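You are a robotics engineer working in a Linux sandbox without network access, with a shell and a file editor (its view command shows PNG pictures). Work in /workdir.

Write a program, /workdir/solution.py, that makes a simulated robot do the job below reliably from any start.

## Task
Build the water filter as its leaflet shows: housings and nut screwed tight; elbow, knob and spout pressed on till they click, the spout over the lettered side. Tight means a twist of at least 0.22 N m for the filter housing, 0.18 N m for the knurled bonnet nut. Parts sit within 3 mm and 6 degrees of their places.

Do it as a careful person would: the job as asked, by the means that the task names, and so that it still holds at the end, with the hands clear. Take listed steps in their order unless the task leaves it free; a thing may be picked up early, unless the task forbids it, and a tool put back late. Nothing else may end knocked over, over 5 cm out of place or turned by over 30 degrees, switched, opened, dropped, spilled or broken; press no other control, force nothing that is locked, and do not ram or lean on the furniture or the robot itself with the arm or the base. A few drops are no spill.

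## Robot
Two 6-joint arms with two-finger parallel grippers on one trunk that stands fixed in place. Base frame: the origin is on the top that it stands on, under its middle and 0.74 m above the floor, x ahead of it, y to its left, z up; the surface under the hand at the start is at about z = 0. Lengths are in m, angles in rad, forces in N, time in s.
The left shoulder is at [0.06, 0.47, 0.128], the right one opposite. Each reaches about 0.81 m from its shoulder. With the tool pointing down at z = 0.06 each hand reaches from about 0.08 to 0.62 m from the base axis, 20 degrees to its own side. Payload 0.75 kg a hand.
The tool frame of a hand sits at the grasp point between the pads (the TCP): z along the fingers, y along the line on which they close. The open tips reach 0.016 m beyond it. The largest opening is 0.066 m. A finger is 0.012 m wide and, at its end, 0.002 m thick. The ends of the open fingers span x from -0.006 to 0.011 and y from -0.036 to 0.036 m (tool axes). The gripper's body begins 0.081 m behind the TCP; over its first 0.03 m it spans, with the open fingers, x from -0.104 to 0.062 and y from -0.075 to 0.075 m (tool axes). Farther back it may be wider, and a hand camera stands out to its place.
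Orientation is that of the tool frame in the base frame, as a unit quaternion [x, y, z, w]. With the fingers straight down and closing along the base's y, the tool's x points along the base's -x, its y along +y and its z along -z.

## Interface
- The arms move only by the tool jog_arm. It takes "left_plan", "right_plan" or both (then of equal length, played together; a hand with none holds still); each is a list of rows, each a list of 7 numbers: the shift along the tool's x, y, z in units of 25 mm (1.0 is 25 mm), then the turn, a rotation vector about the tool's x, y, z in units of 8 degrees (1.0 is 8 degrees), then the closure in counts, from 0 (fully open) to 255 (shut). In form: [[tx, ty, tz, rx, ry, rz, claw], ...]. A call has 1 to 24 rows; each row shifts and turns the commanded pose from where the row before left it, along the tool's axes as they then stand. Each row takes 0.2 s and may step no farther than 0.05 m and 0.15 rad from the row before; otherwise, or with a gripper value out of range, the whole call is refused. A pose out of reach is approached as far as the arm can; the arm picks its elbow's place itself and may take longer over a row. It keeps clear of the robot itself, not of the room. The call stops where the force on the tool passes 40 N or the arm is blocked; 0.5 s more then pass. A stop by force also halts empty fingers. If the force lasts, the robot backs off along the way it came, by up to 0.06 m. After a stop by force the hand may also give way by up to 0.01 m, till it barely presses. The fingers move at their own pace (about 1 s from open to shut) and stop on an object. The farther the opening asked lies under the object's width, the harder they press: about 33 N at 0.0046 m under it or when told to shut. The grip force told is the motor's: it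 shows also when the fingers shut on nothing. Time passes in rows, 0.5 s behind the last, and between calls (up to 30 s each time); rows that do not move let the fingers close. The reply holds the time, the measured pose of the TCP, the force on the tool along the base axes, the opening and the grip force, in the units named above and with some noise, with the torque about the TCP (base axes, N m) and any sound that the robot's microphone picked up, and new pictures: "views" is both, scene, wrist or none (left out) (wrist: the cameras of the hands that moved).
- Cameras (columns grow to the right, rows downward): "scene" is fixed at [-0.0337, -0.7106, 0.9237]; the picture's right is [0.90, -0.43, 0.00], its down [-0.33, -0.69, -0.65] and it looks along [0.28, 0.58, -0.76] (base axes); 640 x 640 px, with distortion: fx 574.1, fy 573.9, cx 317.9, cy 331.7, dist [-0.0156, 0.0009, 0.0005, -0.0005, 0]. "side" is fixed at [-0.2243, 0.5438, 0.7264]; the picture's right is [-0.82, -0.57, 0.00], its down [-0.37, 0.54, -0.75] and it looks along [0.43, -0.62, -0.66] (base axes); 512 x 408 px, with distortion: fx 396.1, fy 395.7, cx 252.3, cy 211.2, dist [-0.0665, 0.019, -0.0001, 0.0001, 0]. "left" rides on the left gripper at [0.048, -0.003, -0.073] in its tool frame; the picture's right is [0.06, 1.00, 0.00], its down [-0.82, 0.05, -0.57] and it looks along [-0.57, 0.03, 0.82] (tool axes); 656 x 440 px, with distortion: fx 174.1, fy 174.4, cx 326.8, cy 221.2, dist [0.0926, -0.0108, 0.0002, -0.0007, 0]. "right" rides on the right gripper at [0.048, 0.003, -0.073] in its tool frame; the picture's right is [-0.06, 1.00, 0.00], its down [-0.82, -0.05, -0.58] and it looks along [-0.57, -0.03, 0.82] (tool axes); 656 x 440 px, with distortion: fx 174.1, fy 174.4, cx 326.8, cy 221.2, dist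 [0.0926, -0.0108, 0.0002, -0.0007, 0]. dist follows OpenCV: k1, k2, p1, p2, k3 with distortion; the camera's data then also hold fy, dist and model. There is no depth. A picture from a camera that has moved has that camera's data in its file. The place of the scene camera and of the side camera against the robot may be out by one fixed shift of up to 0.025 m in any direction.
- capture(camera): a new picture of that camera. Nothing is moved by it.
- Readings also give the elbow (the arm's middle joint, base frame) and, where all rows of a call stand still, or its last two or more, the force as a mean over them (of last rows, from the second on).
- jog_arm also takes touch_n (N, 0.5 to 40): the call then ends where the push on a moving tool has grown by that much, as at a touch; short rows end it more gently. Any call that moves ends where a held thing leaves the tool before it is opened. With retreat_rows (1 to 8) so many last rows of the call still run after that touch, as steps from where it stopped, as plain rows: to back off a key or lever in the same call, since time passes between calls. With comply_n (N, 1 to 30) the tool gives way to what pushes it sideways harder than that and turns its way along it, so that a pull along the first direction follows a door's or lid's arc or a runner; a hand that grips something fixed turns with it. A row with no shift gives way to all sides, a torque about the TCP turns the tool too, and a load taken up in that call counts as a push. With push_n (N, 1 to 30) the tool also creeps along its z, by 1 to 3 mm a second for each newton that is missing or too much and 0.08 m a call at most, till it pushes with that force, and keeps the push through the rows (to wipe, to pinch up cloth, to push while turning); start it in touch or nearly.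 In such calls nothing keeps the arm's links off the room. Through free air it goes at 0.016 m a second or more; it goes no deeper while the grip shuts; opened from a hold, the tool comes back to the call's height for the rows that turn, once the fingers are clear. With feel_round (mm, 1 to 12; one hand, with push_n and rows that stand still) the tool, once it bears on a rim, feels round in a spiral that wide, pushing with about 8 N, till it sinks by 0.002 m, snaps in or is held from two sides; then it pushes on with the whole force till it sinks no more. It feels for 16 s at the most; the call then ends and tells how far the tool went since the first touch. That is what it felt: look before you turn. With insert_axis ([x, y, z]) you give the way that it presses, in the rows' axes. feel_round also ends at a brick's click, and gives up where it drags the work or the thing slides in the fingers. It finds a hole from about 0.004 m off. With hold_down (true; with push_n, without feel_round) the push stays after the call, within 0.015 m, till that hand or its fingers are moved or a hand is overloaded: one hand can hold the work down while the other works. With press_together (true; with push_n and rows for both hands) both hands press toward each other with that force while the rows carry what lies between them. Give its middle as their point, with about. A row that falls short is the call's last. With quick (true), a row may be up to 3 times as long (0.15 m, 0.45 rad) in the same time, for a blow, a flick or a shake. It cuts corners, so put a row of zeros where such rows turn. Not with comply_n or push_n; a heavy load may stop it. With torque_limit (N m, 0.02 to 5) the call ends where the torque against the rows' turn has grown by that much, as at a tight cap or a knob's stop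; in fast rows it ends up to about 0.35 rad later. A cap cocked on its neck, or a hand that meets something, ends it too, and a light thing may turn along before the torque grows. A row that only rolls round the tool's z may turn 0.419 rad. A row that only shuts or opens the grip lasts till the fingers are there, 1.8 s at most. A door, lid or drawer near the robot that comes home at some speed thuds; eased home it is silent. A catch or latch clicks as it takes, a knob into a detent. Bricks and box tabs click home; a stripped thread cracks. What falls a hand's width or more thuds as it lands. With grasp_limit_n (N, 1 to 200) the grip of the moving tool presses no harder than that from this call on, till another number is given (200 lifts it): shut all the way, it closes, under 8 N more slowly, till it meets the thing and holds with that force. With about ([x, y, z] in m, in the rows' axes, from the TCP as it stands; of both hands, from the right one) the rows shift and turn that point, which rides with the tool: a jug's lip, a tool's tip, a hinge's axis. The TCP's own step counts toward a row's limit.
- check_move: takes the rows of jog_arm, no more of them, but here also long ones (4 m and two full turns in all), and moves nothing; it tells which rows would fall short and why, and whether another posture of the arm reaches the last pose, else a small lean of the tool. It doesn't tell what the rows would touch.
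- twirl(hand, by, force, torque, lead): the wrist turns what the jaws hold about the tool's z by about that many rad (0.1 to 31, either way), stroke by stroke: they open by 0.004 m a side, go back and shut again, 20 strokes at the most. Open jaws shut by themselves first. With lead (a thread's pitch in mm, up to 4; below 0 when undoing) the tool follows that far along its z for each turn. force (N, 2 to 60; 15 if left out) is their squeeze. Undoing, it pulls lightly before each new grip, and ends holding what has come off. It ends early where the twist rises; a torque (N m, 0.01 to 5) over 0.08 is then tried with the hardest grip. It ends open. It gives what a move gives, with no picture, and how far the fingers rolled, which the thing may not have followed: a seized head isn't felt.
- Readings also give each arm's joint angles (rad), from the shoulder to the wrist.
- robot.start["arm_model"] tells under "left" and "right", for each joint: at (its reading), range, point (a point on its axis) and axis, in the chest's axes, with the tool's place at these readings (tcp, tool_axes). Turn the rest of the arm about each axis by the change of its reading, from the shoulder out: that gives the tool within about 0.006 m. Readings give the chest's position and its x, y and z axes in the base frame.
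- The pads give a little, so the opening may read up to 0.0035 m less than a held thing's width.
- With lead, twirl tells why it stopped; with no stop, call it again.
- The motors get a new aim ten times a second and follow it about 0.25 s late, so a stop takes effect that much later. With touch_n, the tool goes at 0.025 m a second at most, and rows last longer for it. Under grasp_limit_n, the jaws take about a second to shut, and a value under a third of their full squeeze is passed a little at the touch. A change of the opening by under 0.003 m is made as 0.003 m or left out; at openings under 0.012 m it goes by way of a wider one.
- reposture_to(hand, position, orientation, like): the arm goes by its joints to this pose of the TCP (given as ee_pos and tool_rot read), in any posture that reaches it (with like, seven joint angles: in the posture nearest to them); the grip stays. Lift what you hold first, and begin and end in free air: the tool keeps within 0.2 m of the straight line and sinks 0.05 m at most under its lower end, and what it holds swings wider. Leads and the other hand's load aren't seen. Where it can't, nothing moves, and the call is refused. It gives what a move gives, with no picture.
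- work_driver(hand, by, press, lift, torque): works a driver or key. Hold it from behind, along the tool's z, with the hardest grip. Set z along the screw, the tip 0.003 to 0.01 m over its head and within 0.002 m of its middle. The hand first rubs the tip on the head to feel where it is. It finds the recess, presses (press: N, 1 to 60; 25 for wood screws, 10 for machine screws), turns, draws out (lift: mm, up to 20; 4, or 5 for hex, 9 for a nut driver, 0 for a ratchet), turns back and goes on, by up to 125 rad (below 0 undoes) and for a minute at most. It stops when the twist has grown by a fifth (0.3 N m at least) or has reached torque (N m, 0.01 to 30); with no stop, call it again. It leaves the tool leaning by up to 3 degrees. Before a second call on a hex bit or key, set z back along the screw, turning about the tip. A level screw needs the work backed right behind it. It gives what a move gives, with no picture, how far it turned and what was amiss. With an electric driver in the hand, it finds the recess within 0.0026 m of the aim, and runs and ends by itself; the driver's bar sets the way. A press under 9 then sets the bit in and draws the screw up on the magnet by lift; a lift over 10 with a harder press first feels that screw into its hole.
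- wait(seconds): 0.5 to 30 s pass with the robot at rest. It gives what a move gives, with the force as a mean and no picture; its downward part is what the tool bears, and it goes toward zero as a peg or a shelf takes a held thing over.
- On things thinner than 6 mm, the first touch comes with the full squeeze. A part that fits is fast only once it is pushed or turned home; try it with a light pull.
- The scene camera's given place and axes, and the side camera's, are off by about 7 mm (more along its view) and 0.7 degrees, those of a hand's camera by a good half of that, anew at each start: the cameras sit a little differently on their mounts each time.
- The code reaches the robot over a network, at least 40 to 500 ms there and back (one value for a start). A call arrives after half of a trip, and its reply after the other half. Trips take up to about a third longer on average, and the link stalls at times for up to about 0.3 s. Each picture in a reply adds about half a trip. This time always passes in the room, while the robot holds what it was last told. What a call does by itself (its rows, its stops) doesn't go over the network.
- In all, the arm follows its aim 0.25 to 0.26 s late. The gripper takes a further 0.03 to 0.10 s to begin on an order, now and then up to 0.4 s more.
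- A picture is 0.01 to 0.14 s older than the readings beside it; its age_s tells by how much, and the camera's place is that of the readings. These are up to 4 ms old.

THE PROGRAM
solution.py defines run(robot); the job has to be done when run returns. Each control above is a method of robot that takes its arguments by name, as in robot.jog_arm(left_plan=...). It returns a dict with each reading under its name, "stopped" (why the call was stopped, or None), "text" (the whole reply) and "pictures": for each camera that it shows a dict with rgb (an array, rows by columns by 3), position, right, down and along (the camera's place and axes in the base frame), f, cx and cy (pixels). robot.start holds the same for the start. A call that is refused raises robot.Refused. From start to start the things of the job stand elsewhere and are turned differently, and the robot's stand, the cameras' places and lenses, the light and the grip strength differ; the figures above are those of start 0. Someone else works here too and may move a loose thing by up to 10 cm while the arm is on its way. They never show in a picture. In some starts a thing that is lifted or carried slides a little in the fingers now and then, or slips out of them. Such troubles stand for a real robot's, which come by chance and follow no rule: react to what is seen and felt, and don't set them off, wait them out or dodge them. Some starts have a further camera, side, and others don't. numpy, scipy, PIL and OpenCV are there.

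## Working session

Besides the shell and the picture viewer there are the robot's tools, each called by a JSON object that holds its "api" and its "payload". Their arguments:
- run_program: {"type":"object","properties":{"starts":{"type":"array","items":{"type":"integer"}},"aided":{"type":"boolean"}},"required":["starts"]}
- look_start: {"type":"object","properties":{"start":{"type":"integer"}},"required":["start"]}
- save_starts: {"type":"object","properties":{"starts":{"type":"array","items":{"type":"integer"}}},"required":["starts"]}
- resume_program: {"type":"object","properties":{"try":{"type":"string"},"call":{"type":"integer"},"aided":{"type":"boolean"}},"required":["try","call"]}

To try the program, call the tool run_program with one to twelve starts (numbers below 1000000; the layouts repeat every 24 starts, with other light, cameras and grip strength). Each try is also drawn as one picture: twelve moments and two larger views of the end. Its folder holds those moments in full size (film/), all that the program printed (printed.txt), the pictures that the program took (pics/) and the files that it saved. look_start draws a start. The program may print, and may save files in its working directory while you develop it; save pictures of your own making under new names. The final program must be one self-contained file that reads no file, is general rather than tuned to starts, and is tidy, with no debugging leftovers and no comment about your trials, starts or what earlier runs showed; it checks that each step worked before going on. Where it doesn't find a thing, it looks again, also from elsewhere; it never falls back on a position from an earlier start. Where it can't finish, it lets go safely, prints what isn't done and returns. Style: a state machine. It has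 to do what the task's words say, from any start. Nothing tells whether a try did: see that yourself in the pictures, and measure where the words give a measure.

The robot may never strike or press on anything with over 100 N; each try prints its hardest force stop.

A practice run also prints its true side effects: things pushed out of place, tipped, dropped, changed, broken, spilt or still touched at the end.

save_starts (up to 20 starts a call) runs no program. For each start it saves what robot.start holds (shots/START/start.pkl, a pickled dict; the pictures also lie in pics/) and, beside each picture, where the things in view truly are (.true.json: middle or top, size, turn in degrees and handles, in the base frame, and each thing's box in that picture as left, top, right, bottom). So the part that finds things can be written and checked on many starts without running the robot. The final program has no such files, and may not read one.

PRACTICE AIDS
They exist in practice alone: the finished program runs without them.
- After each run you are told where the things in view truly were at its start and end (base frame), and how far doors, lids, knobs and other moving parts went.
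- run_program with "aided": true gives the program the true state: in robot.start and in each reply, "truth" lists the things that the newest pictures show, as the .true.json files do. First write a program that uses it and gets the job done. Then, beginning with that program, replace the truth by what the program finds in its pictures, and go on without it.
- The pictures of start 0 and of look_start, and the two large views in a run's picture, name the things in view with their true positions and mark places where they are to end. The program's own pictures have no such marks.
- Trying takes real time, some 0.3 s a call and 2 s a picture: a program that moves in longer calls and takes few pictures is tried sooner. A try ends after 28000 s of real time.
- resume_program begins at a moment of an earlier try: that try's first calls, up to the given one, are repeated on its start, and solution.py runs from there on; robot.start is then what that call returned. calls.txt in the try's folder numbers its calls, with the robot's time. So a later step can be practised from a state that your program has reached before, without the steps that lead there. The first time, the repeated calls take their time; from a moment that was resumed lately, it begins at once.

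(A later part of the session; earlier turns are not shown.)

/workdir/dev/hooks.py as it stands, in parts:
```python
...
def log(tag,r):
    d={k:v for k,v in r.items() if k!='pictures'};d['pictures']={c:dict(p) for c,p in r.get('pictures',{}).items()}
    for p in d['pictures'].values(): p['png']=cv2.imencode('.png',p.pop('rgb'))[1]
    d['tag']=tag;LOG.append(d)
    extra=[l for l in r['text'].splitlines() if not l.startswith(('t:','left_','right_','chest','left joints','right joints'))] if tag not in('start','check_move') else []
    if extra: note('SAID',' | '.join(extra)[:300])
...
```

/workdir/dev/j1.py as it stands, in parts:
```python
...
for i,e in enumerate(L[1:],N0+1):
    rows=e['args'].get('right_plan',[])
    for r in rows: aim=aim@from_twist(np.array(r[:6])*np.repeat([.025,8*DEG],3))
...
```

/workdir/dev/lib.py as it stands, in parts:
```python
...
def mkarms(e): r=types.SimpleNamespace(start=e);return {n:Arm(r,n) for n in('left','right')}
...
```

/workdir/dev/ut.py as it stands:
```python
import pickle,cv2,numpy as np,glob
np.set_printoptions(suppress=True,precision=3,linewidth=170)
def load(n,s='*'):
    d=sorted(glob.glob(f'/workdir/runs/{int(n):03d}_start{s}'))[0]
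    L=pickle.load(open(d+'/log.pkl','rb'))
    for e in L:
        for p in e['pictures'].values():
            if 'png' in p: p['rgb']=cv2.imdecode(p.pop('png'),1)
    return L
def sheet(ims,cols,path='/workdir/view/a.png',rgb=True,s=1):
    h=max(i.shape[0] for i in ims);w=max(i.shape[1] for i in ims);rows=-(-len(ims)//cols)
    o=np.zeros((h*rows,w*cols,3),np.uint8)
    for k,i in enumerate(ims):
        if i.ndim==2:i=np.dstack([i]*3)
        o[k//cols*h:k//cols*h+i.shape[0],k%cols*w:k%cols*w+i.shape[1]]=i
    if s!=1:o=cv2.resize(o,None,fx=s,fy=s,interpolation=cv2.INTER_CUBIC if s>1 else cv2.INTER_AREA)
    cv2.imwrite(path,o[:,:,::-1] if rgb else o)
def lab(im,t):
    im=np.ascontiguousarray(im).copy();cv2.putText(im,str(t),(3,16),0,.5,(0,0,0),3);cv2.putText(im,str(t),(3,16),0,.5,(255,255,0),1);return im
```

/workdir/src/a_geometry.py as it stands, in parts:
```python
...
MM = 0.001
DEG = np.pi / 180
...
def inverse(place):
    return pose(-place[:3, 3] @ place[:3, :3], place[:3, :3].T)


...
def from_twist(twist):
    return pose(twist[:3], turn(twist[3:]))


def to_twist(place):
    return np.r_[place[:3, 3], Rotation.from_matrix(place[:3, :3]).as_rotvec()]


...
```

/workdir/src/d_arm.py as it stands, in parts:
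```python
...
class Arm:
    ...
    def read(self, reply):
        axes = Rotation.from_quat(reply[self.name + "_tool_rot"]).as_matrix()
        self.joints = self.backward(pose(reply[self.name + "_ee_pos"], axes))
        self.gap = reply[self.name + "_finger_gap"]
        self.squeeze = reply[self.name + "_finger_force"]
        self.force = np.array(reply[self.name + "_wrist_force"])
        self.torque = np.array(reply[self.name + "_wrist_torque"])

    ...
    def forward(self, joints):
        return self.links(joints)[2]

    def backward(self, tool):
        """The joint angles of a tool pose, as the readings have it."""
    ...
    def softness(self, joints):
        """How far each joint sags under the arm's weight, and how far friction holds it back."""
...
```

```bash
cd /workdir; cat src/b_shapes.py src/e_calibration.py; cat dev/lib.py dev/ed.py dev/nt.sh dev/sn.py dev/tr.py
```

```text
# ------------------------------------------------------------------ shapes
# A solid gives its outline (points, tangents as long as the points lie apart,
# outward normals), tells what it hides from an eye and how far points are from it.


class Lathe:
    """A body of revolution, by its (radius, height) corners in MM from the bottom up."""

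    def __init__(self, corners, colour=None, at=(0, 0, 0), axes=np.eye(3), rims=True):
        self.corners = np.array(corners, float) * MM
        self.colour, self.place = colour, pose(np.array(at) * MM, axes)
        self.sides = np.diff(self.corners, axis=0)
        self.faces = unit(self.sides[:, ::-1] * [1, -1])
        between = unit(np.vstack([self.faces[:1], self.faces]) + np.vstack([self.faces, self.faces[-1:]]))
        between[0] += (0, 1)
        self.rims = [self.circle(corner, normal) for corner, normal in zip(self.corners, between)
                     if rims and corner[0] > 0]
        self.hull = np.vstack([self.circle(corner, X)[0] for corner in self.corners])
        self.skin = np.hstack([self.circle(corner + side / 2, face)[:, ::2]
                               for corner, side, face in zip(self.corners, self.sides, self.faces)])

    @staticmethod
    def circle(corner, normal):
        count = 2 * int(np.clip(corner[0] / MM, 6, 20))
        angles = np.arange(count) * 2 * np.pi / count
        out = np.c_[np.cos(angles), np.sin(angles), 0 * angles]
        return np.array([out * corner[0] + Z * corner[1], np.cross(Z, out) * corner[0] * angles[1],
                         out * normal[0] + Z * normal[1]])

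    def outline(self, eye):
        lines = [np.zeros((3, 0, 3))] + self.rims
        for corner, side, face in zip(self.corners, self.sides, self.faces):
            grazing = (corner @ face - eye[2] * face[1]) / (face[0] * norm(eye[:2]) + 1e-12)
            if face[0] < 0.9 or abs(grazing) > 0.95:
                continue
            count = int(np.clip(norm(side) / (4 * MM), 1, 12))
            along = corner + (np.arange(count)[:, None] + 0.5) / count * side
            flat = np.array(np.broadcast_arrays(along, side / count, face))
            for sign in (-1, 1):
                angle = np.arctan2(eye[1], eye[0]) + sign * np.arccos(grazing)
                lines.append(flat @ [[np.cos(angle), np.sin(angle), 0], Z])
        return np.hstack(lines)

    def hides(self, points, eye):
        (x, y, z), (dx, dy, dz) = points.T, (eye - points).T
        hidden = np.zeros(len(points), bool)
        with np.errstate(all="ignore"):
            for (r0, z0), (r1, z1) in zip(self.corners, self.corners[1:]):
                if z0 == z1:
                    t = (z0 - z) / dz
                    r = np.hypot(x + t * dx, y + t * dy)
                    hidden |= (t > 0) & (t < 1) & ((r - r0) * (r - r1) < 0)
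                    continue
                slope = (r1 - r0) / (z1 - z0)
                r, dr = r0 + slope * (z - z0), slope * dz
                a, b = dx * dx + dy * dy - dr * dr, x * dx + y * dy - r * dr
                root = np.sqrt(b * b - a * (x * x + y * y - r * r))
                for t in ((-b - root) / a, (-b + root) / a):
                    hidden |= (t > 0) & (t < 1) & ((z + t * dz - z0) * (z + t * dz - z1) < 0)
        return hidden

    def distance(self, points):
        (radius, top), bottom = self.corners.max(0), self.corners[:, 1].min()
        return outside(np.c_[norm(points[:, :2]) - radius,
                             np.maximum(points[:, 2] - top, bottom - points[:, 2])])


class Slab:
    """A plate with rounded corners: length, width, corner radius, bottom and top in MM."""

    def __init__(self, length, width, corner, bottom, top, colour=None, at=(0, 0, 0), axes=np.eye(3)):
        self.half = np.array([length, width, top - bottom]) * MM / 2
        self.colour = colour
        self.place = pose(np.array(at) * MM, axes) @ pose(Z * (top + bottom) * MM / 2)
        rim, corner = [], corner * MM
        for side in range(4):
            out, along, _ = turn(Z * side * np.pi / 2).T
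            depth, span = self.half[side % 2], self.half[1 - side % 2] - corner
            steps, step = np.linspace(-span, span, int(span / (3.5 * MM)) + 2, retstep=True)
            rim += [(out * depth + along * s, along * step, out + Z) for s in steps]
            for angle in np.array([22.5, 45, 67.5]) * DEG:
                normal = turn(Z * angle) @ out
                rim.append((out * (depth - corner) + along * span + normal * corner,
                            np.cross(Z, normal) * corner * 0.4, normal + Z))
        self.rims = np.tile(np.array(rim).transpose(1, 0, 2), (1, 2, 1))
        self.rims[0, :, 2] = np.repeat([self.half[2], -self.half[2]], len(rim))
        self.hull = self.rims[0]
        spots = [(u, v, 1) for u in np.linspace(-0.9, 0.9, 12) for v in (-0.75, 0.75)]
        self.skin = np.array(np.broadcast_arrays(spots * self.half, X, Z))

    def outline(self, eye):
        return self.rims

    def hides(self, points, eye):
        with np.errstate(all="ignore"):
            a, b = (-self.half - points) / (eye - points), (self.half - points) / (eye - points)
        return np.maximum(np.minimum(a, b).max(1), 0) < np.minimum(np.maximum(a, b).min(1), 1)

    def distance(self, points):
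        return outside(abs(points) - self.half)


class Wires:
    """Edges that hide nothing, by points on them and the tangents there."""

    def __init__(self, points, tangents):
        self.colour, self.place, self.hull = None, pose(), points
        self.skin = np.array(np.broadcast_arrays(points, tangents, Z))

    def outline(self, eye):
        return self.skin

    def hides(self, points, eye):
        return np.zeros(len(points), bool)


def outside(excess):
    """The signed distance from a box, given how far points lie beyond its sides."""
    return norm(np.maximum(excess, 0)) + np.minimum(excess.max(1), 0)


def wire(start, end):
    count = int(norm(end - start) / 3.5)
    return Wires(np.linspace(start, end, count + 2)[1:-1] * MM, (end - start) / count * MM)


def rod(radius, bottom, top, colour=None, **placing):
    return Lathe([(0, bottom), (radius, bottom), (radius, top), (0, top)], colour, **placing)


def face(radius, bore, height, colour=None):
    return Lathe([(radius, height), (bore, height)], colour)


class Shape:
    """Solids joined into one thing. Its z is its axis, its origin the middle of its foot."""

    def __init__(self, *solids, peg=0):
        self.solids = solids
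        self.peg = peg * MM    # how deep it stands in a hole of the rack
        self.hull = np.vstack([carry(s.place, np.vstack([s.hull, s.skin[0]])) for s in solids])
        self.middle = (self.hull.min(0) + self.hull.max(0)) / 2
        self.radius = norm(self.hull - self.middle).max()
        self.round = all(isinstance(s, Lathe) for s in solids) and norm(self.middle[:2]) < MM
        self.colours = {s.colour for s in solids if s.colour}

    def falls(self):
        """The places, other than upright, in which it can rest on a flat top, its middle over the origin."""
        planes = ConvexHull(self.hull - self.middle).equations
        feet = -planes[:, :3] * planes[:, 3:]
        ups, places = [Z], []
        for plane in planes[(feet @ planes[:, :3].T + planes[:, 3]).max(1) < 1e-6]:
            up = np.array([-norm(plane[:2]), 0, -plane[2]]) if self.round else -plane[:3]
            if all(norm(up - other) > 0.3 for other in ups):
                ups.append(up)
                places.append(pose(-Z * plane[3], swing(up, Z)) @ pose(-self.middle))
        return places

    def hides(self, points, eye):
        hidden = np.zeros(len(points), bool)
        for solid in self.solids:
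            back = inverse(solid.place)
            hidden |= solid.hides(carry(back, points), carry(back, eye))
        return hidden

    def distance(self, points):
        return np.min([s.distance(carry(inverse(s.place), points)) for s in self.solids], axis=0)

    def gather(self, solids, lines, eye):
        """Joins lines of the solids; gives points, tangents and which of them the eye sees."""
        points = np.vstack([carry(s.place, line[0]) for s, line in zip(solids, lines)])
        tangents, normals = np.hstack([line[1:] @ s.place[:3, :3].T for s, line in zip(solids, lines)])
        return points, tangents, ~self.hides(points + normals * 0.3 * MM, eye)

    def outline(self, eye):
        lines = [s.outline(carry(inverse(s.place), eye)) for s in self.solids]
        points, tangents, seen = self.gather(self.solids, lines, eye)
        return points[seen], tangents[seen]

    def patches(self, eye):
        """Points of known colour that the eye sees, with their colours' names."""
        points, _, seen = self.gather(self.solids, [s.skin for s in self.solids], eye)
        colours = np.concatenate([[s.colour or ""] * s.skin.shape[1] for s in self.solids])
        seen &= colours != ""
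        return points[seen], colours[seen]


def socket(x, radius, bore, top, colour=None):
    return Lathe([(radius, 30), (radius, top), (bore, top)], colour, at=(x, 0, 0))


def boss(x):
    return Lathe([(23, 30), (23, 44), (5.1, 44), (5.1, 56), (0, 56)], at=(x, 0, 0))


def cartridge(colour):
    cap = [(6.8, 0), (17, 0), (17, 6), (6.8, 6)]
    return Shape(Lathe(cap, "blue"), Lathe([(16.5, 6), (16.5, 30), (16.5, 55), (16.5, 79)], colour, rims=False),
                 Lathe(cap, "blue", at=(0, 0, 79)))


def gooseneck():
    """The spout's tube: up from the sleeve, then over toward -y and down again."""
    angles = np.linspace(0, np.pi, 7)
    bends = np.vstack([(0, 0, 34.4), np.c_[0 * angles, 25 * np.cos(angles) - 25, 97 + 25 * np.sin(angles)],
                       (0, -50, 86)])
    for start, step in zip(bends, np.diff(bends, axis=0)):
        yield Lathe([(5, 0), (5, norm(step))], at=start, rims=False,
                    axes=turn(X * np.arctan2(-step[1], step[2])))


INLET, SEDIMENT, CARBON, TAP, OUTLET = -134, -76, 9, 74, 130    # MM along the base
FINGER_EDGES = np.array([[(7.6, 34.66, 17.0), (15.9, 52.78, -24.3)], [(5.6, 32.82, 16.8), (-5.2, 33.13, 13.0)],
                         [(-2.15, 33.08, 14.5), (-22.4, 38.75, -40.65)]])
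OPEN_FINGERS = Shape(*[wire(*ends * [1, side, 1]) for ends in FINGER_EDGES for side in (-1, 1)])
SHAPES = {
    "robot": Shape(rod(55, 0, 120), rod(45, 120, 200, at=(-10, 0, 0)), rod(45, 200, 800, at=(-10, 0, 0)),
                   *[rod(radius, 0, top, at=(60, y, 0)) for y in (-470, 470) for radius, top in ((108, 15), (70, 160))]),
    "leaflet": Shape(Slab(300, 425, 2, -3, 0, "pale", at=(63, 0, 136), axes=turn(Y * -65 * DEG))),
    "base": Shape(Slab(310, 90, 10.5, 3, 30, "pale"), boss(SEDIMENT), boss(CARBON), socket(INLET, 11, 6.55, 54),
                  socket(TAP, 11.5, 7.9, 52, "brass"), socket(OUTLET, 10.5, 6.7, 46)),
    "rack": Shape(Slab(230, 84, 4, 0, 22, "brown")),
    "check valve": Shape(Lathe([(0, 0), (5.6, 0), (5.6, 8.5), (3.4, 12), (0, 12)], "green")),
    "elbow": Shape(rod(5.8, 0, 11, "grey"), Lathe([(0, 11), (8.6, 11), (8.6, 33.5), (7.2, 35), (0, 35)], "grey"),
                   rod(7, 0, 21, "grey", at=(0, 0, 26), axes=turn(Y * -90 * DEG)),
                   rod(5.2, 21, 24, "blue", at=(0, 0, 26), axes=turn(Y * -90 * DEG)), peg=11),
    "gasket": Shape(Lathe([(24.5, 0), (29, 0), (29, 5), (24.5, 5), (24.5, 0)], "red")),
    "sediment cartridge": cartridge("pale"),
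    "carbon cartridge": cartridge("black"),
    "stopper": Shape(rod(5.5, 0, 9, "grey"), rod(12.6, 9, 11.1, "grey", rims=False), face(12.6, 0, 11.1),
                     Lathe([(6.2, 11.1), (6.1, 22), (0, 22)], "grey"), peg=9),
    "housing": Shape(Lathe([(27.5, 0), (28.9, 112.2), (0, 116)], "glass", rims=False), Lathe([(0, 0), (27.5, 0)]),
                     Lathe([(18.7, 115.2), (17.2, 130), (0, 130)], "blue")),
    "valve core": Shape(rod(7.5, 0, 23.1, "brass", rims=False), face(7.5, 3.1, 23.1, "brass"),
                        rod(3.1, 23.1, 46, "brass", rims=False)),
    "bonnet nut": Shape(Lathe([(12.5, 0), (16.5, 0), (16.5, 13), (3.9, 13), (0, 13)]),
                        Lathe([(12, 13), (4, 13)], "steel", rims=False)),
    "knob": Shape(Lathe([(3.4, 0), (9, 0), (9, 11.8), (14, 11.8), (14, 20), (12, 23), (0, 23)], "blue")),
    "collar": Shape(Lathe([(12.5, 0), (18, 0), (15, 16), (11.3, 16), (12.5, 0)]),
                    Lathe([(15, 16), (11.3, 16)], "steel", rims=False)),
    "spout": Shape(rod(5.8, 0, 15), rod(16, 15, 16.6), rod(9.4, 16.6, 34.4), *gooseneck(), peg=14),
}


class Thing:
    """Something on the table; its place is None while it is not known."""

    def __init__(self, kind, place=None):
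        self.kind, self.shape, self.place = kind, SHAPES[kind], place

    def middle(self):
        return carry(self.place, self.shape.middle)

    def distance(self, points):
        return self.shape.distance(carry(inverse(self.place), points))

    def hides(self, points, eye):
        hidden = np.zeros(len(points), bool)
        near = norm(np.cross(unit(points - eye), self.middle() - eye)) < self.shape.radius
        if near.any():
            back = inverse(self.place)
            hidden[near] = self.shape.hides(carry(back, points[near]), carry(back, eye))
        return hidden


def finger_corners(gap, side):
    """Corners round one finger and its slide, in the tool's axes."""
    corners = [(x, gap / 2 / MM + y, z) for xs, ys, z in
               (((-5, 7), (0, 2), 16), ((-27, 23), (6, 35), -56), ((-18, 21), (8, 38), -81))
               for x in xs for y in ys]
    return np.array(corners) * [1, side, 1] * MM
# ------------------------------------------------------------- calibration


class Sighting:
    """Where one view has the base or its own fingers, in the camera's axes, and how surely."""

    def __init__(self, view, shape, place, slack):
        reaches = (20, 20, 16, 12) * (shape is not OPEN_FINGERS) + (9, 7, 5, 4, 3, 2, 2)
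        place, information = fit([view], shape, place, slack, frame=place, reaches=reaches)
        values, vectors = np.linalg.eigh((information + information.T) / 2)
        self.view, self.shape, self.sureness = view, shape, (vectors * np.sqrt(abs(values))).T
        self.seen = inverse(view.camera()) @ place
        in_sight = match(view, shape, place, np.zeros((1, 3)))[1, 0]
        self.score = likeness([view], shape, place)[0] * min(in_sight / (100 if shape is SHAPES["base"] else 1), 1)

    def misfit(self, base):
        place = self.view.tool() if self.shape is OPEN_FINGERS else base
        return self.sureness @ to_twist(inverse(self.view.camera() @ self.seen) @ place)


def best_sighting(view, shape, guesses, shifts, slack):
    """The likeliest sighting near the guessed places, as a list that is empty if none convinces."""
    tries = [Sighting(view, shape, place, slack) for _, place in slide([view], shape, guesses, shifts, blur=2.0)[:3]]
    best = max(tries, key=lambda sighting: sighting.score)
    return [best] if best.score > 0.33 else []


def sight_base(view, base, doubt):
    """Looks for the base near its expected place; a doubt of 2 suits an arm not yet calibrated."""
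    steps = range(-doubt, doubt + 1)
    guesses = [raised(base, up * 0.011) @ spun(about * 4 * DEG) for up in steps for about in steps]
    return best_sighting(view, SHAPES["base"], guesses, grid(0.005 + 0.02 * doubt, 5 * MM), (30, 30, 20, 4, 4, 8))


def spot_base(views):
    """The rough place of the base, from the views over the middle of the table."""
    views = sorted(views, key=lambda view: abs(view.tool()[1, 3]))[:6]
    shifts, found = grid(0.15, 12 * MM), []
    for angle in np.arange(0, 360, 7.5) * DEG:
        place = pose([0.2, 0, 0]) @ spun(angle)
        edges, length, colour, area = sum(match(view, SHAPES["base"], place, shifts, blur=5.0) for view in views)
        scores = edges / (length + 5) * colour ** 2 / (area + 1)
        found.append((scores.max(), pose(shifts[scores.argmax()]) @ place))
    return ranked(found)[0][1]


def sight_fingers(views):
    """The open fingers stand out in the median of a camera's pictures."""
    view = copy.copy(views[0])
    view.rgb, view.free = np.median([v.rgb for v in views], axis=0), np.ones_like(view.free)
    tool = view.tool()
    return best_sighting(view, OPEN_FINGERS, [tool @ pose(Z * z * MM) for z in range(-15, 16, 5)],
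                         grid(10 * MM, MM, tool[:3, 0], tool[:3, 1]), (5, 5, 8, 1, 1, 1))


def adjust(arms, sightings, base):
    """Sets the arms' errors so that all sightings agree; gives the place of the base."""

    def placed(values):
        for arm, errors in zip(arms, values[3:].reshape(len(arms), -1)):
            arm.errors = errors * ERROR_SPREAD
        return pose([values[0], values[1], 0]) @ spun(values[2])

    def misfits(values):
        place = placed(values)
        each = [sighting.misfit(place) for sighting in sightings]
        return np.concatenate([values[:3] - start[:3], values[3:]] + [e / (1 + e @ e / 16) ** 0.35 for e in each])

    start = np.concatenate([base[:2, 3], [heading(base)]] + [arm.errors / ERROR_SPREAD for arm in arms])
    return placed(least_squares(misfits, start, x_scale="jac", max_nfev=20, ftol=1e-4).x)


def balance_colours(arm, views, base):
    """Sets the camera's gains so that the white plate of the base shows no tint."""
    plate = SHAPES["base"].solids[0]
    colours = []
    for view in views:
        pixels = view.pixels(carry(inverse(view.camera()) @ base @ plate.place, plate.skin[:1]))
        colours += list(sample(view.rgb, pixels)[sample(view.free, pixels) > 0.99])
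    white = np.median(unit(np.float32(colours)), axis=0)
    arm.balance = white.mean() / white
    View.colour_map.cache_clear()


def calibrate(arms, views):
    """Finds the errors of both arms from their views, in rounds that search ever closer."""
    fingers = [s for arm in arms for s in sight_fingers([view for view in views if view.arm is arm])]
    adjust(arms, fingers, pose())
    for view in views:
        view.free = view.beside_fingers()
    base, best = spot_base(views), {}
    note("rough", to_twist(base), len(fingers))  #D
    for doubt in (2, 1, 0):
        for view in views:
            if view not in best or doubt == 0:
                best.update({view: sighting for sighting in sight_base(view, base, doubt)})
        if doubt == 2:
            best = {s.view: s for arm in arms
                    for s in sorted((s for s in best.values() if s.view.arm is arm), key=lambda s: -s.score)[:4]}
        base = adjust(arms, fingers + list(best.values()), base)
        note("chi", np.round([norm(s.misfit(base)) for s in fingers + list(best.values())], 1))  #D
        best = {view: sighting for view, sighting in best.items() if norm(sighting.misfit(base)) < 7}
    for arm in arms:
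        if sum(view.arm is arm for view in best) < 4:
            raise Trouble("the base is not seen clearly enough")
        balance_colours(arm, [view for view in best if view.arm is arm], base)
    return adjust(arms, fingers + list(best.values()), base)
import sys,glob,types,time
from ut import *
for _f in sorted(glob.glob('/workdir/src/?_*.py')): exec(compile(open(_f).read(),_f,'exec'))
def note(*a): print(*a)
def mkarms(e): r=types.SimpleNamespace(start=e);return {n:Arm(r,n) for n in('left','right')}
def mkview(e,arm): arm.read(e);return View(e['pictures'][arm.name],arm)
def overlay(v,things,s=2,crop=None,others=(),mask=True,gamma=1):
    im=(255*(v.rgb/255.)**gamma).astype(np.uint8)
    if mask: im[cv2.morphologyEx(v.free,cv2.MORPH_GRADIENT,np.ones((2,2)))>0]=(255,255,0)
    im=cv2.resize(im,None,fx=s,fy=s,interpolation=cv2.INTER_CUBIC);c=None
    for k,t in enumerate(things):
        px=trace(v,t.shape,t.place,[o for o in others if o is not t])[1]
        if c is None and len(px): c=(px.min(0)+px.max(0))/2
        for u in px[(abs(px)<2000).all(1)]: cv2.circle(im,tuple(np.round((u+.5)*s*16-8).astype(int)),16,[(255,0,0),(0,255,0),(255,0,255),(0,255,255)][k%4],-1,cv2.LINE_AA,4)
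    if crop: im=cv2.getRectSubPix(im,(crop,crop),tuple(map(float,np.clip(c,0,[655,439])*s)))
    return im
def snaps(r,s,rx):
    import re
    d=glob.glob(f'/workdir/runs/{int(r):03d}_start{s}')[0];L=pickle.load(open(d+'/log.pkl','rb'));A=mkarms(L[0])
    if int(r)<22:
        for a,b in zip(A.values(),survey(int(s))[0]):a.balance=b.balance
    for n in pickle.load(open(d+'/snaps.pkl','rb'))['snaps']:
        T=[Thing(*t) for t in n['things']];p=T[n['part']];name=p.kind+' '+n['tag']+' #%d'%n['i']
        if not re.search(rx,name):continue
        a=copy.copy(A[n['arm']]);a.errors=n['errors'];a.balance=n.get('balance',a.balance);e=L[n['i']]
        for q in e['pictures'].values(): q['rgb']=cv2.imdecode(q['png'],1)
        v=mkview(e,a);v.name=name;v.entry=e;yield v,p,[t for t in T if t.place is not None]
def closeups(rx):
    import re
    for d in pickle.load(open('/tmp/closeups.pkl','rb')):
        if not re.search(rx,d['name']): continue
        v=View.__new__(View);vars(v).update(d['view']);a=Arm.__new__(Arm);vars(a).update(d['view']['arm']);v.arm=a
        v.free=v.beside_fingers();v.run=d['run']
        yield v,Thing(d['kind'],d['place'])
def crop(v,t,s,n):
    c=v.pixels(carry(inverse(v.camera()),t.middle()));return cv2.resize(cv2.getRectSubPix(v.rgb,(n,n),tuple(map(float,c.round()+.5))),None,fx=s,fy=s,interpolation=cv2.INTER_CUBIC)
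NAMES={'base':'filter base','rack':'fittings rack','check valve':'green check valve','elbow':'inlet elbow','gasket':'red gasket','sediment cartridge':'pleated sediment cartridge','carbon cartridge':'carbon cartridge','stopper':'cartridge stopper','housing':'filter housing','valve core':'brass valve core','bonnet nut':'knurled bonnet nut','knob':'blue tap knob','collar':'spout collar','spout':'gooseneck spout'}
def survey(s,cal=True):
    import json,os
    S,P=pickle.load(open(f'/tmp/sv/{s}.pkl','rb'));A=mkarms(S);V=[];base=None
    if cal:
        base,E=pickle.load(open(f'/tmp/sv/{s}.cal','rb'))
        for a,e in zip(A.values(),E):a.errors=e
    for n,q,p in P: A[n].joints=q;A[n].gap=.066;p['rgb']=cv2.imdecode(p['png'],1);V.append(View(p,A[n]))
    if cal:
        for a in A.values(): balance_colours(a,[v for v in V if v.arm is a],base)
    T=[]
    for f in glob.glob(f'/workdir/shots/{s%24}/pics/*.true.json'):
        for t in json.load(open(f))['things']:
            if all(o['centre']!=t['centre'] for o in T):T.append(t)
    return list(A.values()),V,base,T
def starts(): return sorted(int(f[8:-4]) for f in glob.glob('/tmp/sv/*.pkl'))
def sub(f,a,b):
    import glob
    f=glob.glob('/workdir/src/%s_*.py'%f)[0] if len(f)==1 else f
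    t=open(f).read();assert t.count(a)==1,(f,a,t.count(a));open(f,'w').write(t.replace(a,b))
def cut(f,a,z,b):
    """replaces from a up to (not including) z"""
    import glob
    f=glob.glob('/workdir/src/%s_*.py'%f)[0] if len(f)==1 else f
    t=open(f).read();assert t.count(a)==1,(f,a,t.count(a));i=t.index(a);j=t.index(z,i+len(a)) if z else len(t);open(f,'w').write(t[:i]+b+t[j:])
#!/bin/bash
# nt.sh RUN START FROM TO [regex] [width]
awk -F'[][]' -v a=$3 -v b=$4 '$2>=a && $2<=b' /workdir/runs/$(printf %03d $1)_start$2/notes.txt | grep -E "${5:-.}" | sed -E 's/\[ +/[/g; s/ +/ /g' | cut -c1-${6:-100}
"""python sn.py RUN START 'regex of kind+tag' [scale crop cols]"""
from lib import *
import re
d=glob.glob(f'/workdir/runs/{int(sys.argv[1]):03d}_start{sys.argv[2]}')[0];L=load(sys.argv[1],sys.argv[2]);A=mkarms(L[0]);ims=[]
s,crop,cols=(list(map(int,sys.argv[4:]))+[2,256,6][len(sys.argv)-4:])
for n in pickle.load(open(d+'/snaps.pkl','rb'))['snaps']:
    T=[Thing(*t) for t in n['things']];p=T[n['part']];name=p.kind+' '+n['tag']
    if not re.search(sys.argv[3],name+' #%d'%n['i']):continue
    a=A[n['arm']];a.errors=n['errors'];v=mkview(L[n['i']],a)
    ims.append(lab(overlay(v,[t for t in(p,T[2]) if t.place is not None],s,crop,[t for t in T if t.place is not None],mask=False,gamma=.8),name[-18:]+' %d'%n['i']))
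sheet(ims,min(cols,len(ims)))
"""python tr.py RUN START name: changes of the true place of a thing"""
import sys,glob,pickle,numpy as np
L=pickle.load(open(glob.glob(f'/workdir/runs/{int(sys.argv[1]):03d}_start{sys.argv[2]}')[0]+'/log.pkl','rb'));last=[]
for i,e in enumerate(L):
    for t in e.get('truth') or []:
        if sys.argv[3] in t['name'] and not any(np.linalg.norm(np.subtract(t['centre'],o['centre']))<.003 and abs(t['yaw']-o['yaw'])<1.5 and abs(t['tilt']-o['tilt'])<3 for o in last[-2:]): last.append(t);print(i,np.round(np.array(t['centre'])*1e3).astype(int),'y%d t%d'%(t['yaw'],t['tilt']),end=' | ')
print()
```

```bash
cd /workdir; for s in 25 31 35 36 38 39; do echo "--- $s"; dev/nt.sh 23 $s 0 2000 'TROUBLE' 130 | head -14; done; cat runs/*/notes.txt | grep SAID | sed -E 's/^\[[0-9]+\] //; s/[-0-9.]+/N/g' | cut -c1-170 | sort | uniq -c | sort -rn | head -20
```

```text
--- 25
[312] TROUBLE a spout has been moved
[414] TROUBLE stopped in row 1 (right hand): the force on the tool passed its limit at 40 N (the readings are from after the stop)
[461] TROUBLE stopped in row 1 (left hand): the force on the tool passed its limit at 40 N (the readings are from after the stop);
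[514] TROUBLE stopped in row 1 (left hand): the force on the tool passed its limit at 40 N (the readings are from after the stop);
[580] TROUBLE it does not go home
[669] TROUBLE it does not go home
[718] TROUBLE the fingers did not close on it
--- 31
[267] TROUBLE it does not go in
[300] TROUBLE it does not go in
--- 35
[520] TROUBLE stopped in row 4 (right hand): the held thing left the tool; the commanded pose is now the measured one
[894] TROUBLE the fingers did not close on it
[974] TROUBLE stopped in row 1 (right hand): the held thing left the tool; the commanded pose is now the measured one
[1023] TROUBLE it is not between the fingers
[1068] TROUBLE it is not where it was
[1103] TROUBLE it is not where it was
[1157] TROUBLE the fingers did not close on it
--- 36
[532] TROUBLE no hand can take it where it is
[608] TROUBLE no hand can take it where it is
[686] TROUBLE no hand can take it where it is
[764] TROUBLE no hand can take it where it is
[843] TROUBLE no hand can take it where it is
[920] TROUBLE no hand can take it where it is
[999] TROUBLE no hand can take it where it is
--- 38
[290] TROUBLE stopped in row 1 (right hand): the force on the tool passed its limit at 40 N (the readings are from after the stop)
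--- 39
[281] TROUBLE a spout has been moved
[399] TROUBLE row 1 steps farther than a row can; nothing moved
[470] TROUBLE row 1 steps farther than a row can; nothing moved
[497] TROUBLE row 1 steps farther than a row can; nothing moved
[524] TROUBLE row 1 steps farther than a row can; nothing moved
[555] TROUBLE row 1 steps farther than a row can; nothing moved
    749 SAID stops so far: N, the hardest at N N
     48 SAID right hand out of reach, approached as far as the arm can: row N (row N: the arm would meet the robot's body; short by N m and N rad)
     30 SAID heard: snap
      6 SAID taken
      3 SAID the right tool went since the first touch: [N, N, N] | stopped in row N (right hand): it sank and bears again, or is held from two sides; the commanded pose is now t
      2 SAID stops so far: N, the hardest at N N | stopped in row N (right hand): the force on the tool passed its limit at N N (the readings are from after the stop); the comman
      2 SAID stops so far: N, the hardest at N N | stopped in row N (left hand): the force on the tool passed its limit at N N (the readings are from after the stop); the command
      2 SAID stopped in row N (right hand): the held thing left the tool; the commanded pose is now the measured one
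      2 SAID heard: snap | stops so far: N, the hardest at N N
      1 SAID stopped in row N (left hand): the held thing left the tool; the commanded pose is now the measured one
      1 SAID right hand out of reach, approached as far as the arm can: row N (row N: the arm can't take that pose from this posture; short by N m and N rad)
      1 SAID heard: thud, thud
      1 SAID heard: thud | stopped in row N (left hand): the held thing left the tool; the commanded pose is now the measured one
```

```bash
cd /workdir; for s in 25 31 35 36 38 39; do echo "--- $s"; dev/nt.sh 23 $s 0 2000 'INSPECT' 130 | sed -E 's/INSPECT //; s/at seat//' | awk '{printf "%s; ", $0}' | sed -E 's/\[[0-9]+\] //g'; echo; done
```

```text
--- 25
check valve 0.22 [0.1 -0.1 6.8 0.4 -0.4 0. ]  [0.428]; elbow 0.47 [0.1 -0.1 -0.3 -0.5 0. -2.4]  [0.441]; gasket 0.55 [0.6 0. 0.1 0.3 -0.6 -0. ]  [0.553]; gasket 0.59 [-0.4 0.4 -0.4 0.6 -0.1 -0.1]  [0.602]; sediment cartridge 0.56 [0.1 -0.1 -0.1 -0. 0.1 -0. ]  [0.537]; carbon cartridge 0.65 [-0.2 -0.1 0.2 -0.3 -0.5 -0.1]  [0.637]; 
--- 31
check valve 0.25 [-0.1 -0. 2.7 -0.1 0.1 -0. ]  [0.331]; elbow 0.37 [0.5 -0.5 0. -0.1 -0.1 -2.7]  [0.348]; gasket 0.63 [-0.3 -0.1 -0.6 -1.2 -0.9 -0.3]  [0.622]; gasket 0.55 [0.5 0.1 0. 0.8 -0.6 0.2]  [0.58]; sediment cartridge 0.56 [-0.3 0. -0.8 -0.1 -0.3 -0. ]  [0.533]; carbon cartridge 0.6 [-0.2 -0.5 0. -0. -0.1 -0. ]  [0.599]; stopper 0.32 [0.3 -0.3 11.4 0.2 1.8 0.6]  [0.271]; stopper 0.4 [0.2 -0.5 3. -0.5 -0.2 -0.2]  [0.38]; housing 0.62 [-0.7 0.4 -1.6 -0.1 -0.5 -0.4]  [0.47]; housing 0.54 [-0.4 -0.6 -1.6 -0.5 0.4 0. ]  [0.527]; valve core 0.16 [0. -0.1 -1.3 0.2 -0.1 0. ]  [0.166]; bonnet nut 0.3 [-0.1 -0.1 0.4 0.8 0.3 -0.1]  [0.287]; knob 0.56 [-0.9 -0.1 1.8 0.1 0.1 -0. ]  [0.563]; collar 0.41 [-0. 0.1 0.2 -0.5 1.4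 -0.6]  [0.404]; spout 0.49 [0.2 0.1 -0.3 1.1 0.2 -0.9]  [0.478]; 
--- 35
check valve 0.29 [-0.3 0.2 1.8 0.2 -0.2 -0. ]  [0.383]; elbow 0.47 [0. 0. -0.4 -0.2 0.3 0.8]  [0.46]; gasket 0.51 [0.6 -0.1 -0.1 -0.1 -1.1 0.2]  [0.513]; gasket 0.57 [-0.4 0.3 -0.2 0. -2.1 0.5]  [0.564]; sediment cartridge 0.59 [-0.3 -0.3 -0.6 -0. 0.1 0. ]  [0.584]; carbon cartridge 0.59 [0.8 -0. 0.3 -0.3 0.6 -0. ]  [0.441]; stopper 0.42 [0.4 -1.2 6.2 -0.4 -0. -0.1]  [0.288]; stopper 0.41 [-0.7 -0.4 3.2 0.1 0.3 -0.1]  [0.392]; housing 0.49 [-0.3 0.2 -0.2 0.1 0.4 0. ]  [0.473]; housing 0.54 [-0.3 -0.1 -1.2 -0.4 0.5 0. ]  [0.516]; valve core 0.27 [-0.2 -0.6 2.4 -0.4 0.3 -0.1]  [0.27]; bonnet nut 0.43 [-0.1 0.3 -0.8 -2.1 -0.7 -0.3]  [0.407]; knob 0.53 [-0.9 -0. 2.3 -0.9 0.2 0.1]  [0.541]; collar 0.44 [-0.1 0.1 1.8 1.4 -0.9 -0.3]  [0.422]; spout 0.25 [-0.2 -0.1 -4.8 -0.6 1.6 14.2]  [0.158]; 
--- 36
check valve 0.18 [-0.3 0.1 5.8 -0.2 -0.2 0. ]  [0.395]; elbow 0.41 [0.3 -0.3 -0.7 -0.1 0.1 -1.2]  [0.388]; gasket 0.5 [0.3 1.6 -2.4 -1.3 0.6 0.3]  [0.444]; gasket 0.58 [-0.4 -0.3 -0.2 -1.3 0.3 -0.1]  [0.586]; sediment cartridge 0.62 [-0.1 -0. -2.3 0.6 0.5 -0.1]  [0.548]; carbon cartridge 0.58 [0.4 -0.5 -0.3 -0.1 0.1 -0.1]  [0.515]; stopper 0.38 [-0.3 -0.3 4.5 0.1 -0.7 0.1]  [0.33]; stopper 0.38 [-0.1 -0.2 3.6 -0.6 0.5 -0. ]  [0.34]; housing 0.6 [-0.4 -0.3 -1.5 -0.1 -0.4 0. ]  [0.443]; housing 0.54 [-0.3 0. -2.5 -0.8 0.3 0.2]  [0.486]; 
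--- 38
check valve 0.21 [0.1 -0.1 5.1 0.5 0.2 0.1]  [0.357]; elbow 0.41 [0.6 0.2 0.4 0.2 -0.1 1. ]  [0.385]; gasket 0.56 [0.6 -0.6 -0.6 -1.4 -1. -0.2]  [0.508]; gasket 0.57 [-0.3 -0.4 -0.3 1.6 1. -0.9]  [0.592]; sediment cartridge 0.5 [0.2 0. -0.4 0.3 0.1 -0. ]  [0.445]; carbon cartridge 0.65 [0.3 -0.1 0.4 0.1 0.1 -0. ]  [0.612]; stopper 0.4 [-0.2 -0.3 0.9 0. -0.3 -0.1]  [0.39]; stopper 0.4 [-0.3 -0.6 3.8 -0.6 0.6 -0.1]  [0.374]; housing 0.54 [0. -0.5 -0.5 -0.4 -0.2 -0.3]  [0.535]; housing 0.56 [-0.4 -0.3 -1.4 -0.5 0.7 -0.3]  [0.501]; valve core 0.18 [0.1 0.2 -3.8 0.1 0.4 -0. ]  [0.227]; bonnet nut 0.34 [0.2 -0.2 -0.2 0.3 1.2 -0.9]  [0.356]; knob 0.52 [-0.7 -0.3 2.3 -0.7 -0.3 0.1]  [0.526]; collar 0.42 [-0.4 0.1 1.1 1.3 -1.3 -0.3]  [0.405]; spout 0.44 [-0.1 0.1 0.2 0.3 0.2 2.9]  [0.391]; 
--- 39
check valve 0.25 [-0.1 0.1 4.2 0.1 -0.1 0. ]  [0.343]; 
```

```bash
cd /workdir; for s in 25 31 35 36 38; do echo "--- $s"; awk '/== choose_grip stopper/{p=1} /== choose_grip housing/{p=0} p' runs/023_start$s/notes.txt | grep -E 'pressed|  end|TRUE after|PRESS' | sed -E 's/\[ +/[/g; s/ +/ /g' | cut -c1-75 | head -9; done; dev/nt.sh 23 25 400 415 'sink|SAID|creep' 150
```

```text
--- 25
[396] end 120.8 [-1. -2.5 20.1] [-0.38 0.42 -0.08]
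[399] PRESS right 1.7 0
[448] PRESS left 1.8 0
[501] PRESS left 0.7 0
[553] PRESS left 0.6 0
[565] pressed 122.3 [4.2 -11.4 33.5]
[566] PRESS left 0.7 0
[579] pressed 123.5 [2.2 -6.7 31.7]
[641] end 121.6 [4.8 -11. 15.4] [0.28 0.07 0.04]
--- 31
[365] end 120.4 [0.4 7. 23.6] [-0.3 0.04 -0.03]
[368] PRESS left 1.8 0
[382] pressed 120.4 [-0.9 0.8 30.3]
[384] TRUE after [-76.2 0.3 131. ] [0.12, 0.142] yaw 167.0 tilt 0 | mine [-
[405] end 125.4 [2. 4.6 13.5] [-0.32 0.22 0. ]
[408] PRESS right 0.3 0
[420] pressed 120.4 [2.2 6.4 31.6]
[422] TRUE after [10. -0.7 131. ] [0.12, 0.142] yaw -29.0 tilt 0 | mine [9.
--- 35
[274] end 123.7 [1.5 6.1 13. ] [-0.26 0.14 0. ]
[277] PRESS left 1.5 0
[291] pressed 121.2 [3.6 -11.2 30.7]
[292] PRESS left 0.6 0
[304] pressed 122.4 [3.7 -12.9 34.3]
[306] TRUE after [-74.5 1. 131. ] [0.12, 0.142] yaw 46.0 tilt 0 | mine [-76
[335] end 123.5 [0.8 5.9 12.8] [-0.33 0.14 -0.05]
[338] PRESS right 0.5 0
[350] pressed 120.3 [2.9 12.9 30.3]
--- 36
[306] end 122.3 [0.1 6.8 20.6] [-0.34 0. -0.05]
[309] PRESS left 1.6 0
[324] pressed 119.9 [3.4 -14.1 35.8]
[326] TRUE after [-76.3 0.6 131. ] [0.12, 0.142] yaw 149.0 tilt 0 | mine [-
[346] end 122.2 [1.8 4.8 17.3] [-0.42 0.17 -0.02]
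[349] PRESS right 0.6 0
[362] pressed 120.5 [4.1 14. 33.6]
[364] TRUE after [8.2 0.4 131. ] [0.12, 0.142] yaw -15.0 tilt 0 | mine [9. 
--- 38
[272] end 120.4 [-0.3 -2. 17.6] [-0.41 0.05 0.06]
[275] PRESS right 1.6 0
[331] PRESS right 1.7 0
[347] pressed 121.8 [2.7 12.9 33.7]
[348] PRESS right 1.8 0
[360] pressed 120.5 [2.6 14.5 30.1]
[369] TRUE after [-76.5 0.4 131. ] [0.12, 0.142] yaw 209.0 tilt 0 | mine [-
[394] end 123.7 [-0.2 2.8 12.1] [-0.32 0.24 -0.04]
[397] PRESS right 0.5 0
[402] creep [0.5 0.2 -8.4]
[403] creep [0.4 1.3 -3.3]
[404] creep [0.4 1.1 0.1]
[404] sink [1.1 -0.1 144.7] 0.1 [-1.4 -1.9 -3.5] [0.34 0.05 0.03]
[405] sink [-0.9 0.6 142.5] 0.1 [4.6 15.9 8.6] [-0.32 0.28 0.01]
[406] sink [-1.4 0.7 142.5] 0.1 [4.4 14.5 9.4] [-0.33 0.25 -0.02]
[407] sink [-1.3 0.7 142.5] 4.1 [2. 9. 7.8] [-0.41 0.08 -0.03]
[408] sink [-1.3 0.6 142.5] 8.1 [0.1 -3.6 6. ] [0.25 0.02 -0.02]
[409] sink [-1. 0.3 142.4] 12.1 [2.4 7.7 14.7] [-0.14 0.06 -0.03]
[410] sink [-0.8 0.4 142.4] 16.1 [0.1 -1.4 14.3] [0.02 0.2 0. ]
[411] sink [-0.8 0.4 142.4] 20.1 [1.7 7.9 23. ] [-0.3 0.45 0.04]
[412] sink [-0.7 0.3 142.4] 24.1 [1.6 7.1 25.6] [0. 0.18 -0.01]
[413] sink [-0.7 0.3 142.4] 28.1 [1.4 5.6 29.7] [0.12 0.47 0.04]
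[414] SAID stops so far: 1, the hardest at 40 N | stopped in row 1 (right hand): the force on the tool passed its limit at 40 N (the readings are from
[415] SAID stops so far: 1, the hardest at 40 N
```

```bash
cd /workdir; cp -r src /tmp/src_023; sed -n 262,276p src/i_job.py; dev/nt.sh 23 39 281 400 'SAID right|SAID left|TROUBLE|travel|==' 140 | tail -32; cat dev/_y.py
```

```text
            odds *= 1 - 0.95 * np.exp(-(norm((spots - landed)[:, :2]) / (1.1 * MM)) ** 2)
            spot = spots[odds.argmax()]
            arm.nudge(foot, (spot - first)[:2] + lag, np.array([-2, -3.5, -1, 1, 2.5]) * MM, start, push=0.1)
            landed = carry(arm.tool(), foot)
            note("  peck", *[np.round(carry(inverse(self.target(0, 0)), p) / MM, 1) for p in (spot, landed)], arm.force)  #D
            if first[2] - landed[2] > MM:
                return
            lag = np.clip(lag + (spot - landed)[:2] / min(index + 1.3, 3), -4 * MM, 4 * MM)
        raise Trouble("it does not go in")

    def swung(self, view, shape, turns, span, slack):
        """Fits the held part anew, trying it shifted in the fingers and turned about them."""
        tool = view.tool()
        place, pinch = tool @ self.held, tool @ pose(PINCH)
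        guesses = [pinch @ pose(axes=turn(vector * DEG)) @ inverse(pinch) @ place for vector in turns]
[323] travel 18 margin 6 ends [36. 42.]
[325] travel 18 margin 6 ends [43. 37.]
[327] travel 37 margin 35 ends [58. 58.]
[330] travel 18 margin 35 ends [58. 58.]
[332] travel 18 margin 29 ends [58. 58.]
[340] travel 64 margin 21 ends [58. 45.]
[349] travel 71 margin 19 ends [43. 58.]
[354] travel 18 margin 12 ends [58. 36.]
[355] SAID right hand out of reach, approached as far as the arm can: row 10 (row 10: the arm would meet the robot's body; short by 0.002 m 
[356] travel 41 margin 25 ends [43. 58.]
[359] travel 18 margin 30 ends [58. 58.]
[361] travel 18 margin 35 ends [58. 58.]
[363] travel 44 margin 35 ends [58. 58.]
[366] travel 18 margin 35 ends [58. 58.]
[368] travel 18 margin 30 ends [58. 58.]
[369] == choose elbow t 1136.5 real 1491 cpu 499 MB 352
[369] == scrutinise elbow t 1136.5 real 1491 cpu 499 MB 352
[370] travel 35 margin 27 ends [58. 58.]
[373] travel 18 margin 35 ends [58. 58.]
[375] travel 18 margin 29 ends [58. 58.]
[376] == choose_grip elbow t 1171.6 real 1533 cpu 517 MB 352
[378] == approach elbow t None real 1553 cpu 523 MB 352
[378] travel 43 margin 2 ends [58. 23.]
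[385] == grasp elbow t 1210.3 real 1564 cpu 523 MB 352
[387] == set_down elbow t 1213.3 real 1569 cpu 523 MB 352
[387] travel 41 margin 2 ends [18. 23.]
[397] == choose elbow t 1232.0 real 1592 cpu 524 MB 352
[397] == search elbow t 1232.0 real 1592 cpu 524 MB 352
[398] travel 25 margin 1 ends [-105. 37.]
[399] SAID right hand out of reach, approached as far as the arm can: row 5 (row 5: the arm can't take that pose from this posture; short by
[399] TROUBLE row 1 steps farther than a row can; nothing moved
[399] == recover elbow t 1233.8 real 1594 cpu 524 MB 352
def main(job):
    resumed(job);a=job.arms[1];job.use(a);p=job.todo[0][1]
    note('MAP raw',a.forward(a.joints_for(p.place@Grip(12,14).tool(1.2-heading(p.place),50*DEG)))[:3,3],(p.place@Grip(12,14).tool(1.2-heading(p.place),50*DEG))[:3,3])
    a.errors=a.errors*0
    def edge(out,z,y,lean):
        u=turn(Z*out*DEG)[:,0];T=lambda r:pose(a.shoulder*[1,1,0]+u*r+Z*z,pointing((out+y)*DEG,lean*DEG))
        way=list(np.linspace(a.joints,a.nearest(T(.22)),6))+[a.nearest(T(.07))]
        t=a.robot.robot.check_move(**a.rows([a.forward(q) for q in way]))['text'];m=re.search(r'row (\d+): ([^;]*); short by ([0-9.]+) m',t)
        return '%3d%s'%(70+float(m[3])*1000,' ' if 'body' in m[2] and m[1]=='7' else '?') if m else '  . '
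    a.set_opening(.03)
    for out in(70,90,45,0,110):
        for y,lean in ((0,0),(0,30),(0,45),(0,60),(160,-45),(-90,0))[:6 if out==70 else 3]:
            note('MAP',out,y,lean,':',*[edge(out,z,y,lean) for z in(.015,.03,.045,.06,.08,.1,.12)])
```

```bash
cd /workdir/dev; export OMP_NUM_THREADS=1 OPENBLAS_NUM_THREADS=1; cat > _t.py <<'E'
from lib import *
L=pickle.load(open('/workdir/runs/023_start39/log.pkl','rb'));A=mkarms(L[0]);a=A['right']
C=a.aim.copy();n=0;show=0
for i,e in enumerate(L):
    if e['tag']!='jog_arm' or 'right_plan' not in e['args']: continue
    for r in e['args']['right_plan']: C=C@from_twist(np.array(r[:6])*np.repeat([.025,8*DEG],3))
    a.read(e);M=a.forward(a.joints)
    if 'out of reach' in e['text']: show=3;n+=1;print(len(e['args']['right_plan']),[l for l in e['text'].splitlines() if 'out of reach' in l][0][58:])
    if show: print(i,np.round((M-C)[:3,3]/MM,1),np.round(to_twist(inverse(C)@M)[3:]/DEG,1));show-=1
    if n>3 and not show:break
E
python _t.py
```

```text
20  row 10 (row 10: the arm would meet the robot's body; short by 0.002 m and 0.07 rad)
355 [ -9.4 -13.6   5.2] [-4.9  9.1 53.3]
357 [159.4 -32.5  34.8] [12.2 -4.9 52.1]
358 [ 267.4 -146.8  102.4] [-4.3 -9.1 52.5]
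24  row 5 (row 5: the arm can't take that pose from this posture; short by 0.006 m and 0.017 rad)
399 [ 421.3 -295.6  160.5] [-45.  -51.9 -40.1]
402 [ 413.9 -293.5  166.2] [-46.3 -51.5 -37.9]
403 [ 386.7 -296.2  178.6] [-47.8 -49.6 -39. ]
24  row 2 (row 2: the arm would meet the robot's body; short by 0.006 m and 0.07 rad)
470 [ 317.6 -582.7 -336.9] [70.1  5.6 61.3]
2  row 1 (row 1: the arm would meet the robot's body; short by 0.004 m and 0.017 rad)
473 [ 319.4 -586.6 -335.6] [70.3  6.7 61.7]
474 [ 274.1 -582.7 -325. ] [71.5  7.6 60.4]
476 [ 240.1 -596.9 -302.7] [66.2  2.  66. ]
```

```bash
cd /workdir/dev; export OMP_NUM_THREADS=1 OPENBLAS_NUM_THREADS=1; cat > _t.py <<'E'
from lib import *
for s,nm in ((39,'right'),(25,'right'),(35,'right')):
  L=pickle.load(open(f'/workdir/runs/023_start{s}/log.pkl','rb'));A=mkarms(L[0]);a=A[nm]
  C=a.aim.copy();R=[]
  for i,e in enumerate(L):
    if e['tag']!='jog_arm' or nm+'_plan' not in e['args']: continue
    for r in e['args'][nm+'_plan']: C=C@from_twist(np.array(r[:6])*np.repeat([.025,8*DEG],3))
    a.read(e);M=a.forward(a.joints)
    if 'out of reach' in e['text'] or e['stopped']:
        print(s,i,len(R),R and np.round(np.median(R,0)/MM,1),'|',(e['stopped'] or 'reach')[28:60]);R=[];C=M
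        if i==355: print(e['text'][-420:])
    else: R.append(a.joints-a.backward(C)-a.softness(a.joints)[0])
  print(s,'end',len(R),R and np.round(np.median(R,0)/MM,1))
E
python _t.py
```

```text
39 355 129 [ 1.3 -2.6 -0.4 -1.5 -2.7 -2.2] | 
orce: 0.0
right_joint angles: [2.58, -0.365, 0.0, 2.403, 0.129, 1.337, -1.21]
right_elbow: [0.1041, -0.4979, 0.4299]
right hand out of reach, approached as far as the arm can: row 10 (row 10: the arm would meet the robot's body; short by 0.002 m and 0.07 rad)
right joints allow a turn about the tool's z of: [0.349, 0.0]
chest position: [0.0, 0.0, 0.1279]
chest axes: [[1.0, 0.0, 0.0], [0.0, 1.0, 0.0], [0.0, 0.0, 1.0]]
39 399 31 [ 6.1  5.8 -3.9 -0.1  3.1  4.1] | 
39 470 20 [ -2.4 -12.6 -13.   10.4  -4.5  -2.3] | 
39 473 0 [] | 
39 492 10 [ 3.5  0.2  1.1  0.5  1.7 -5. ] | 
39 497 0 [] | 
39 519 11 [ 2.6 -1.   8.6 -0.3  0.6 -2.7] | 
39 524 0 [] | 
39 546 11 [-4.5 -3.4 11.1 -1.4 -0.5  4.6] | 
39 555 3 [-12.6  -1.9   0.9  -5.   -0.2   7.7] | 
39 end 3 [ -0.6   3.4   2.8  -1.9   5.6 -12. ]
25 414 153 [  0.6  -6.9   4.6  -2.5 -11.1  -0.5] | ): the force on the tool passed 
25 end 66 [ -2.5 -15.2  -4.6  19.3  -1.9 -13.3]
35 520 184 [ -2.8 -14.1  -0.6  -0.6   1.4  -7.2] | ): the held thing left the tool;
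35 974 388 [  0.7 -13.   -7.4  -0.8   2.5   0.5] | ): the held thing left the tool;
35 end 110 [  2.8  -5.3 -14.9   0.    7.3   4.4]
```

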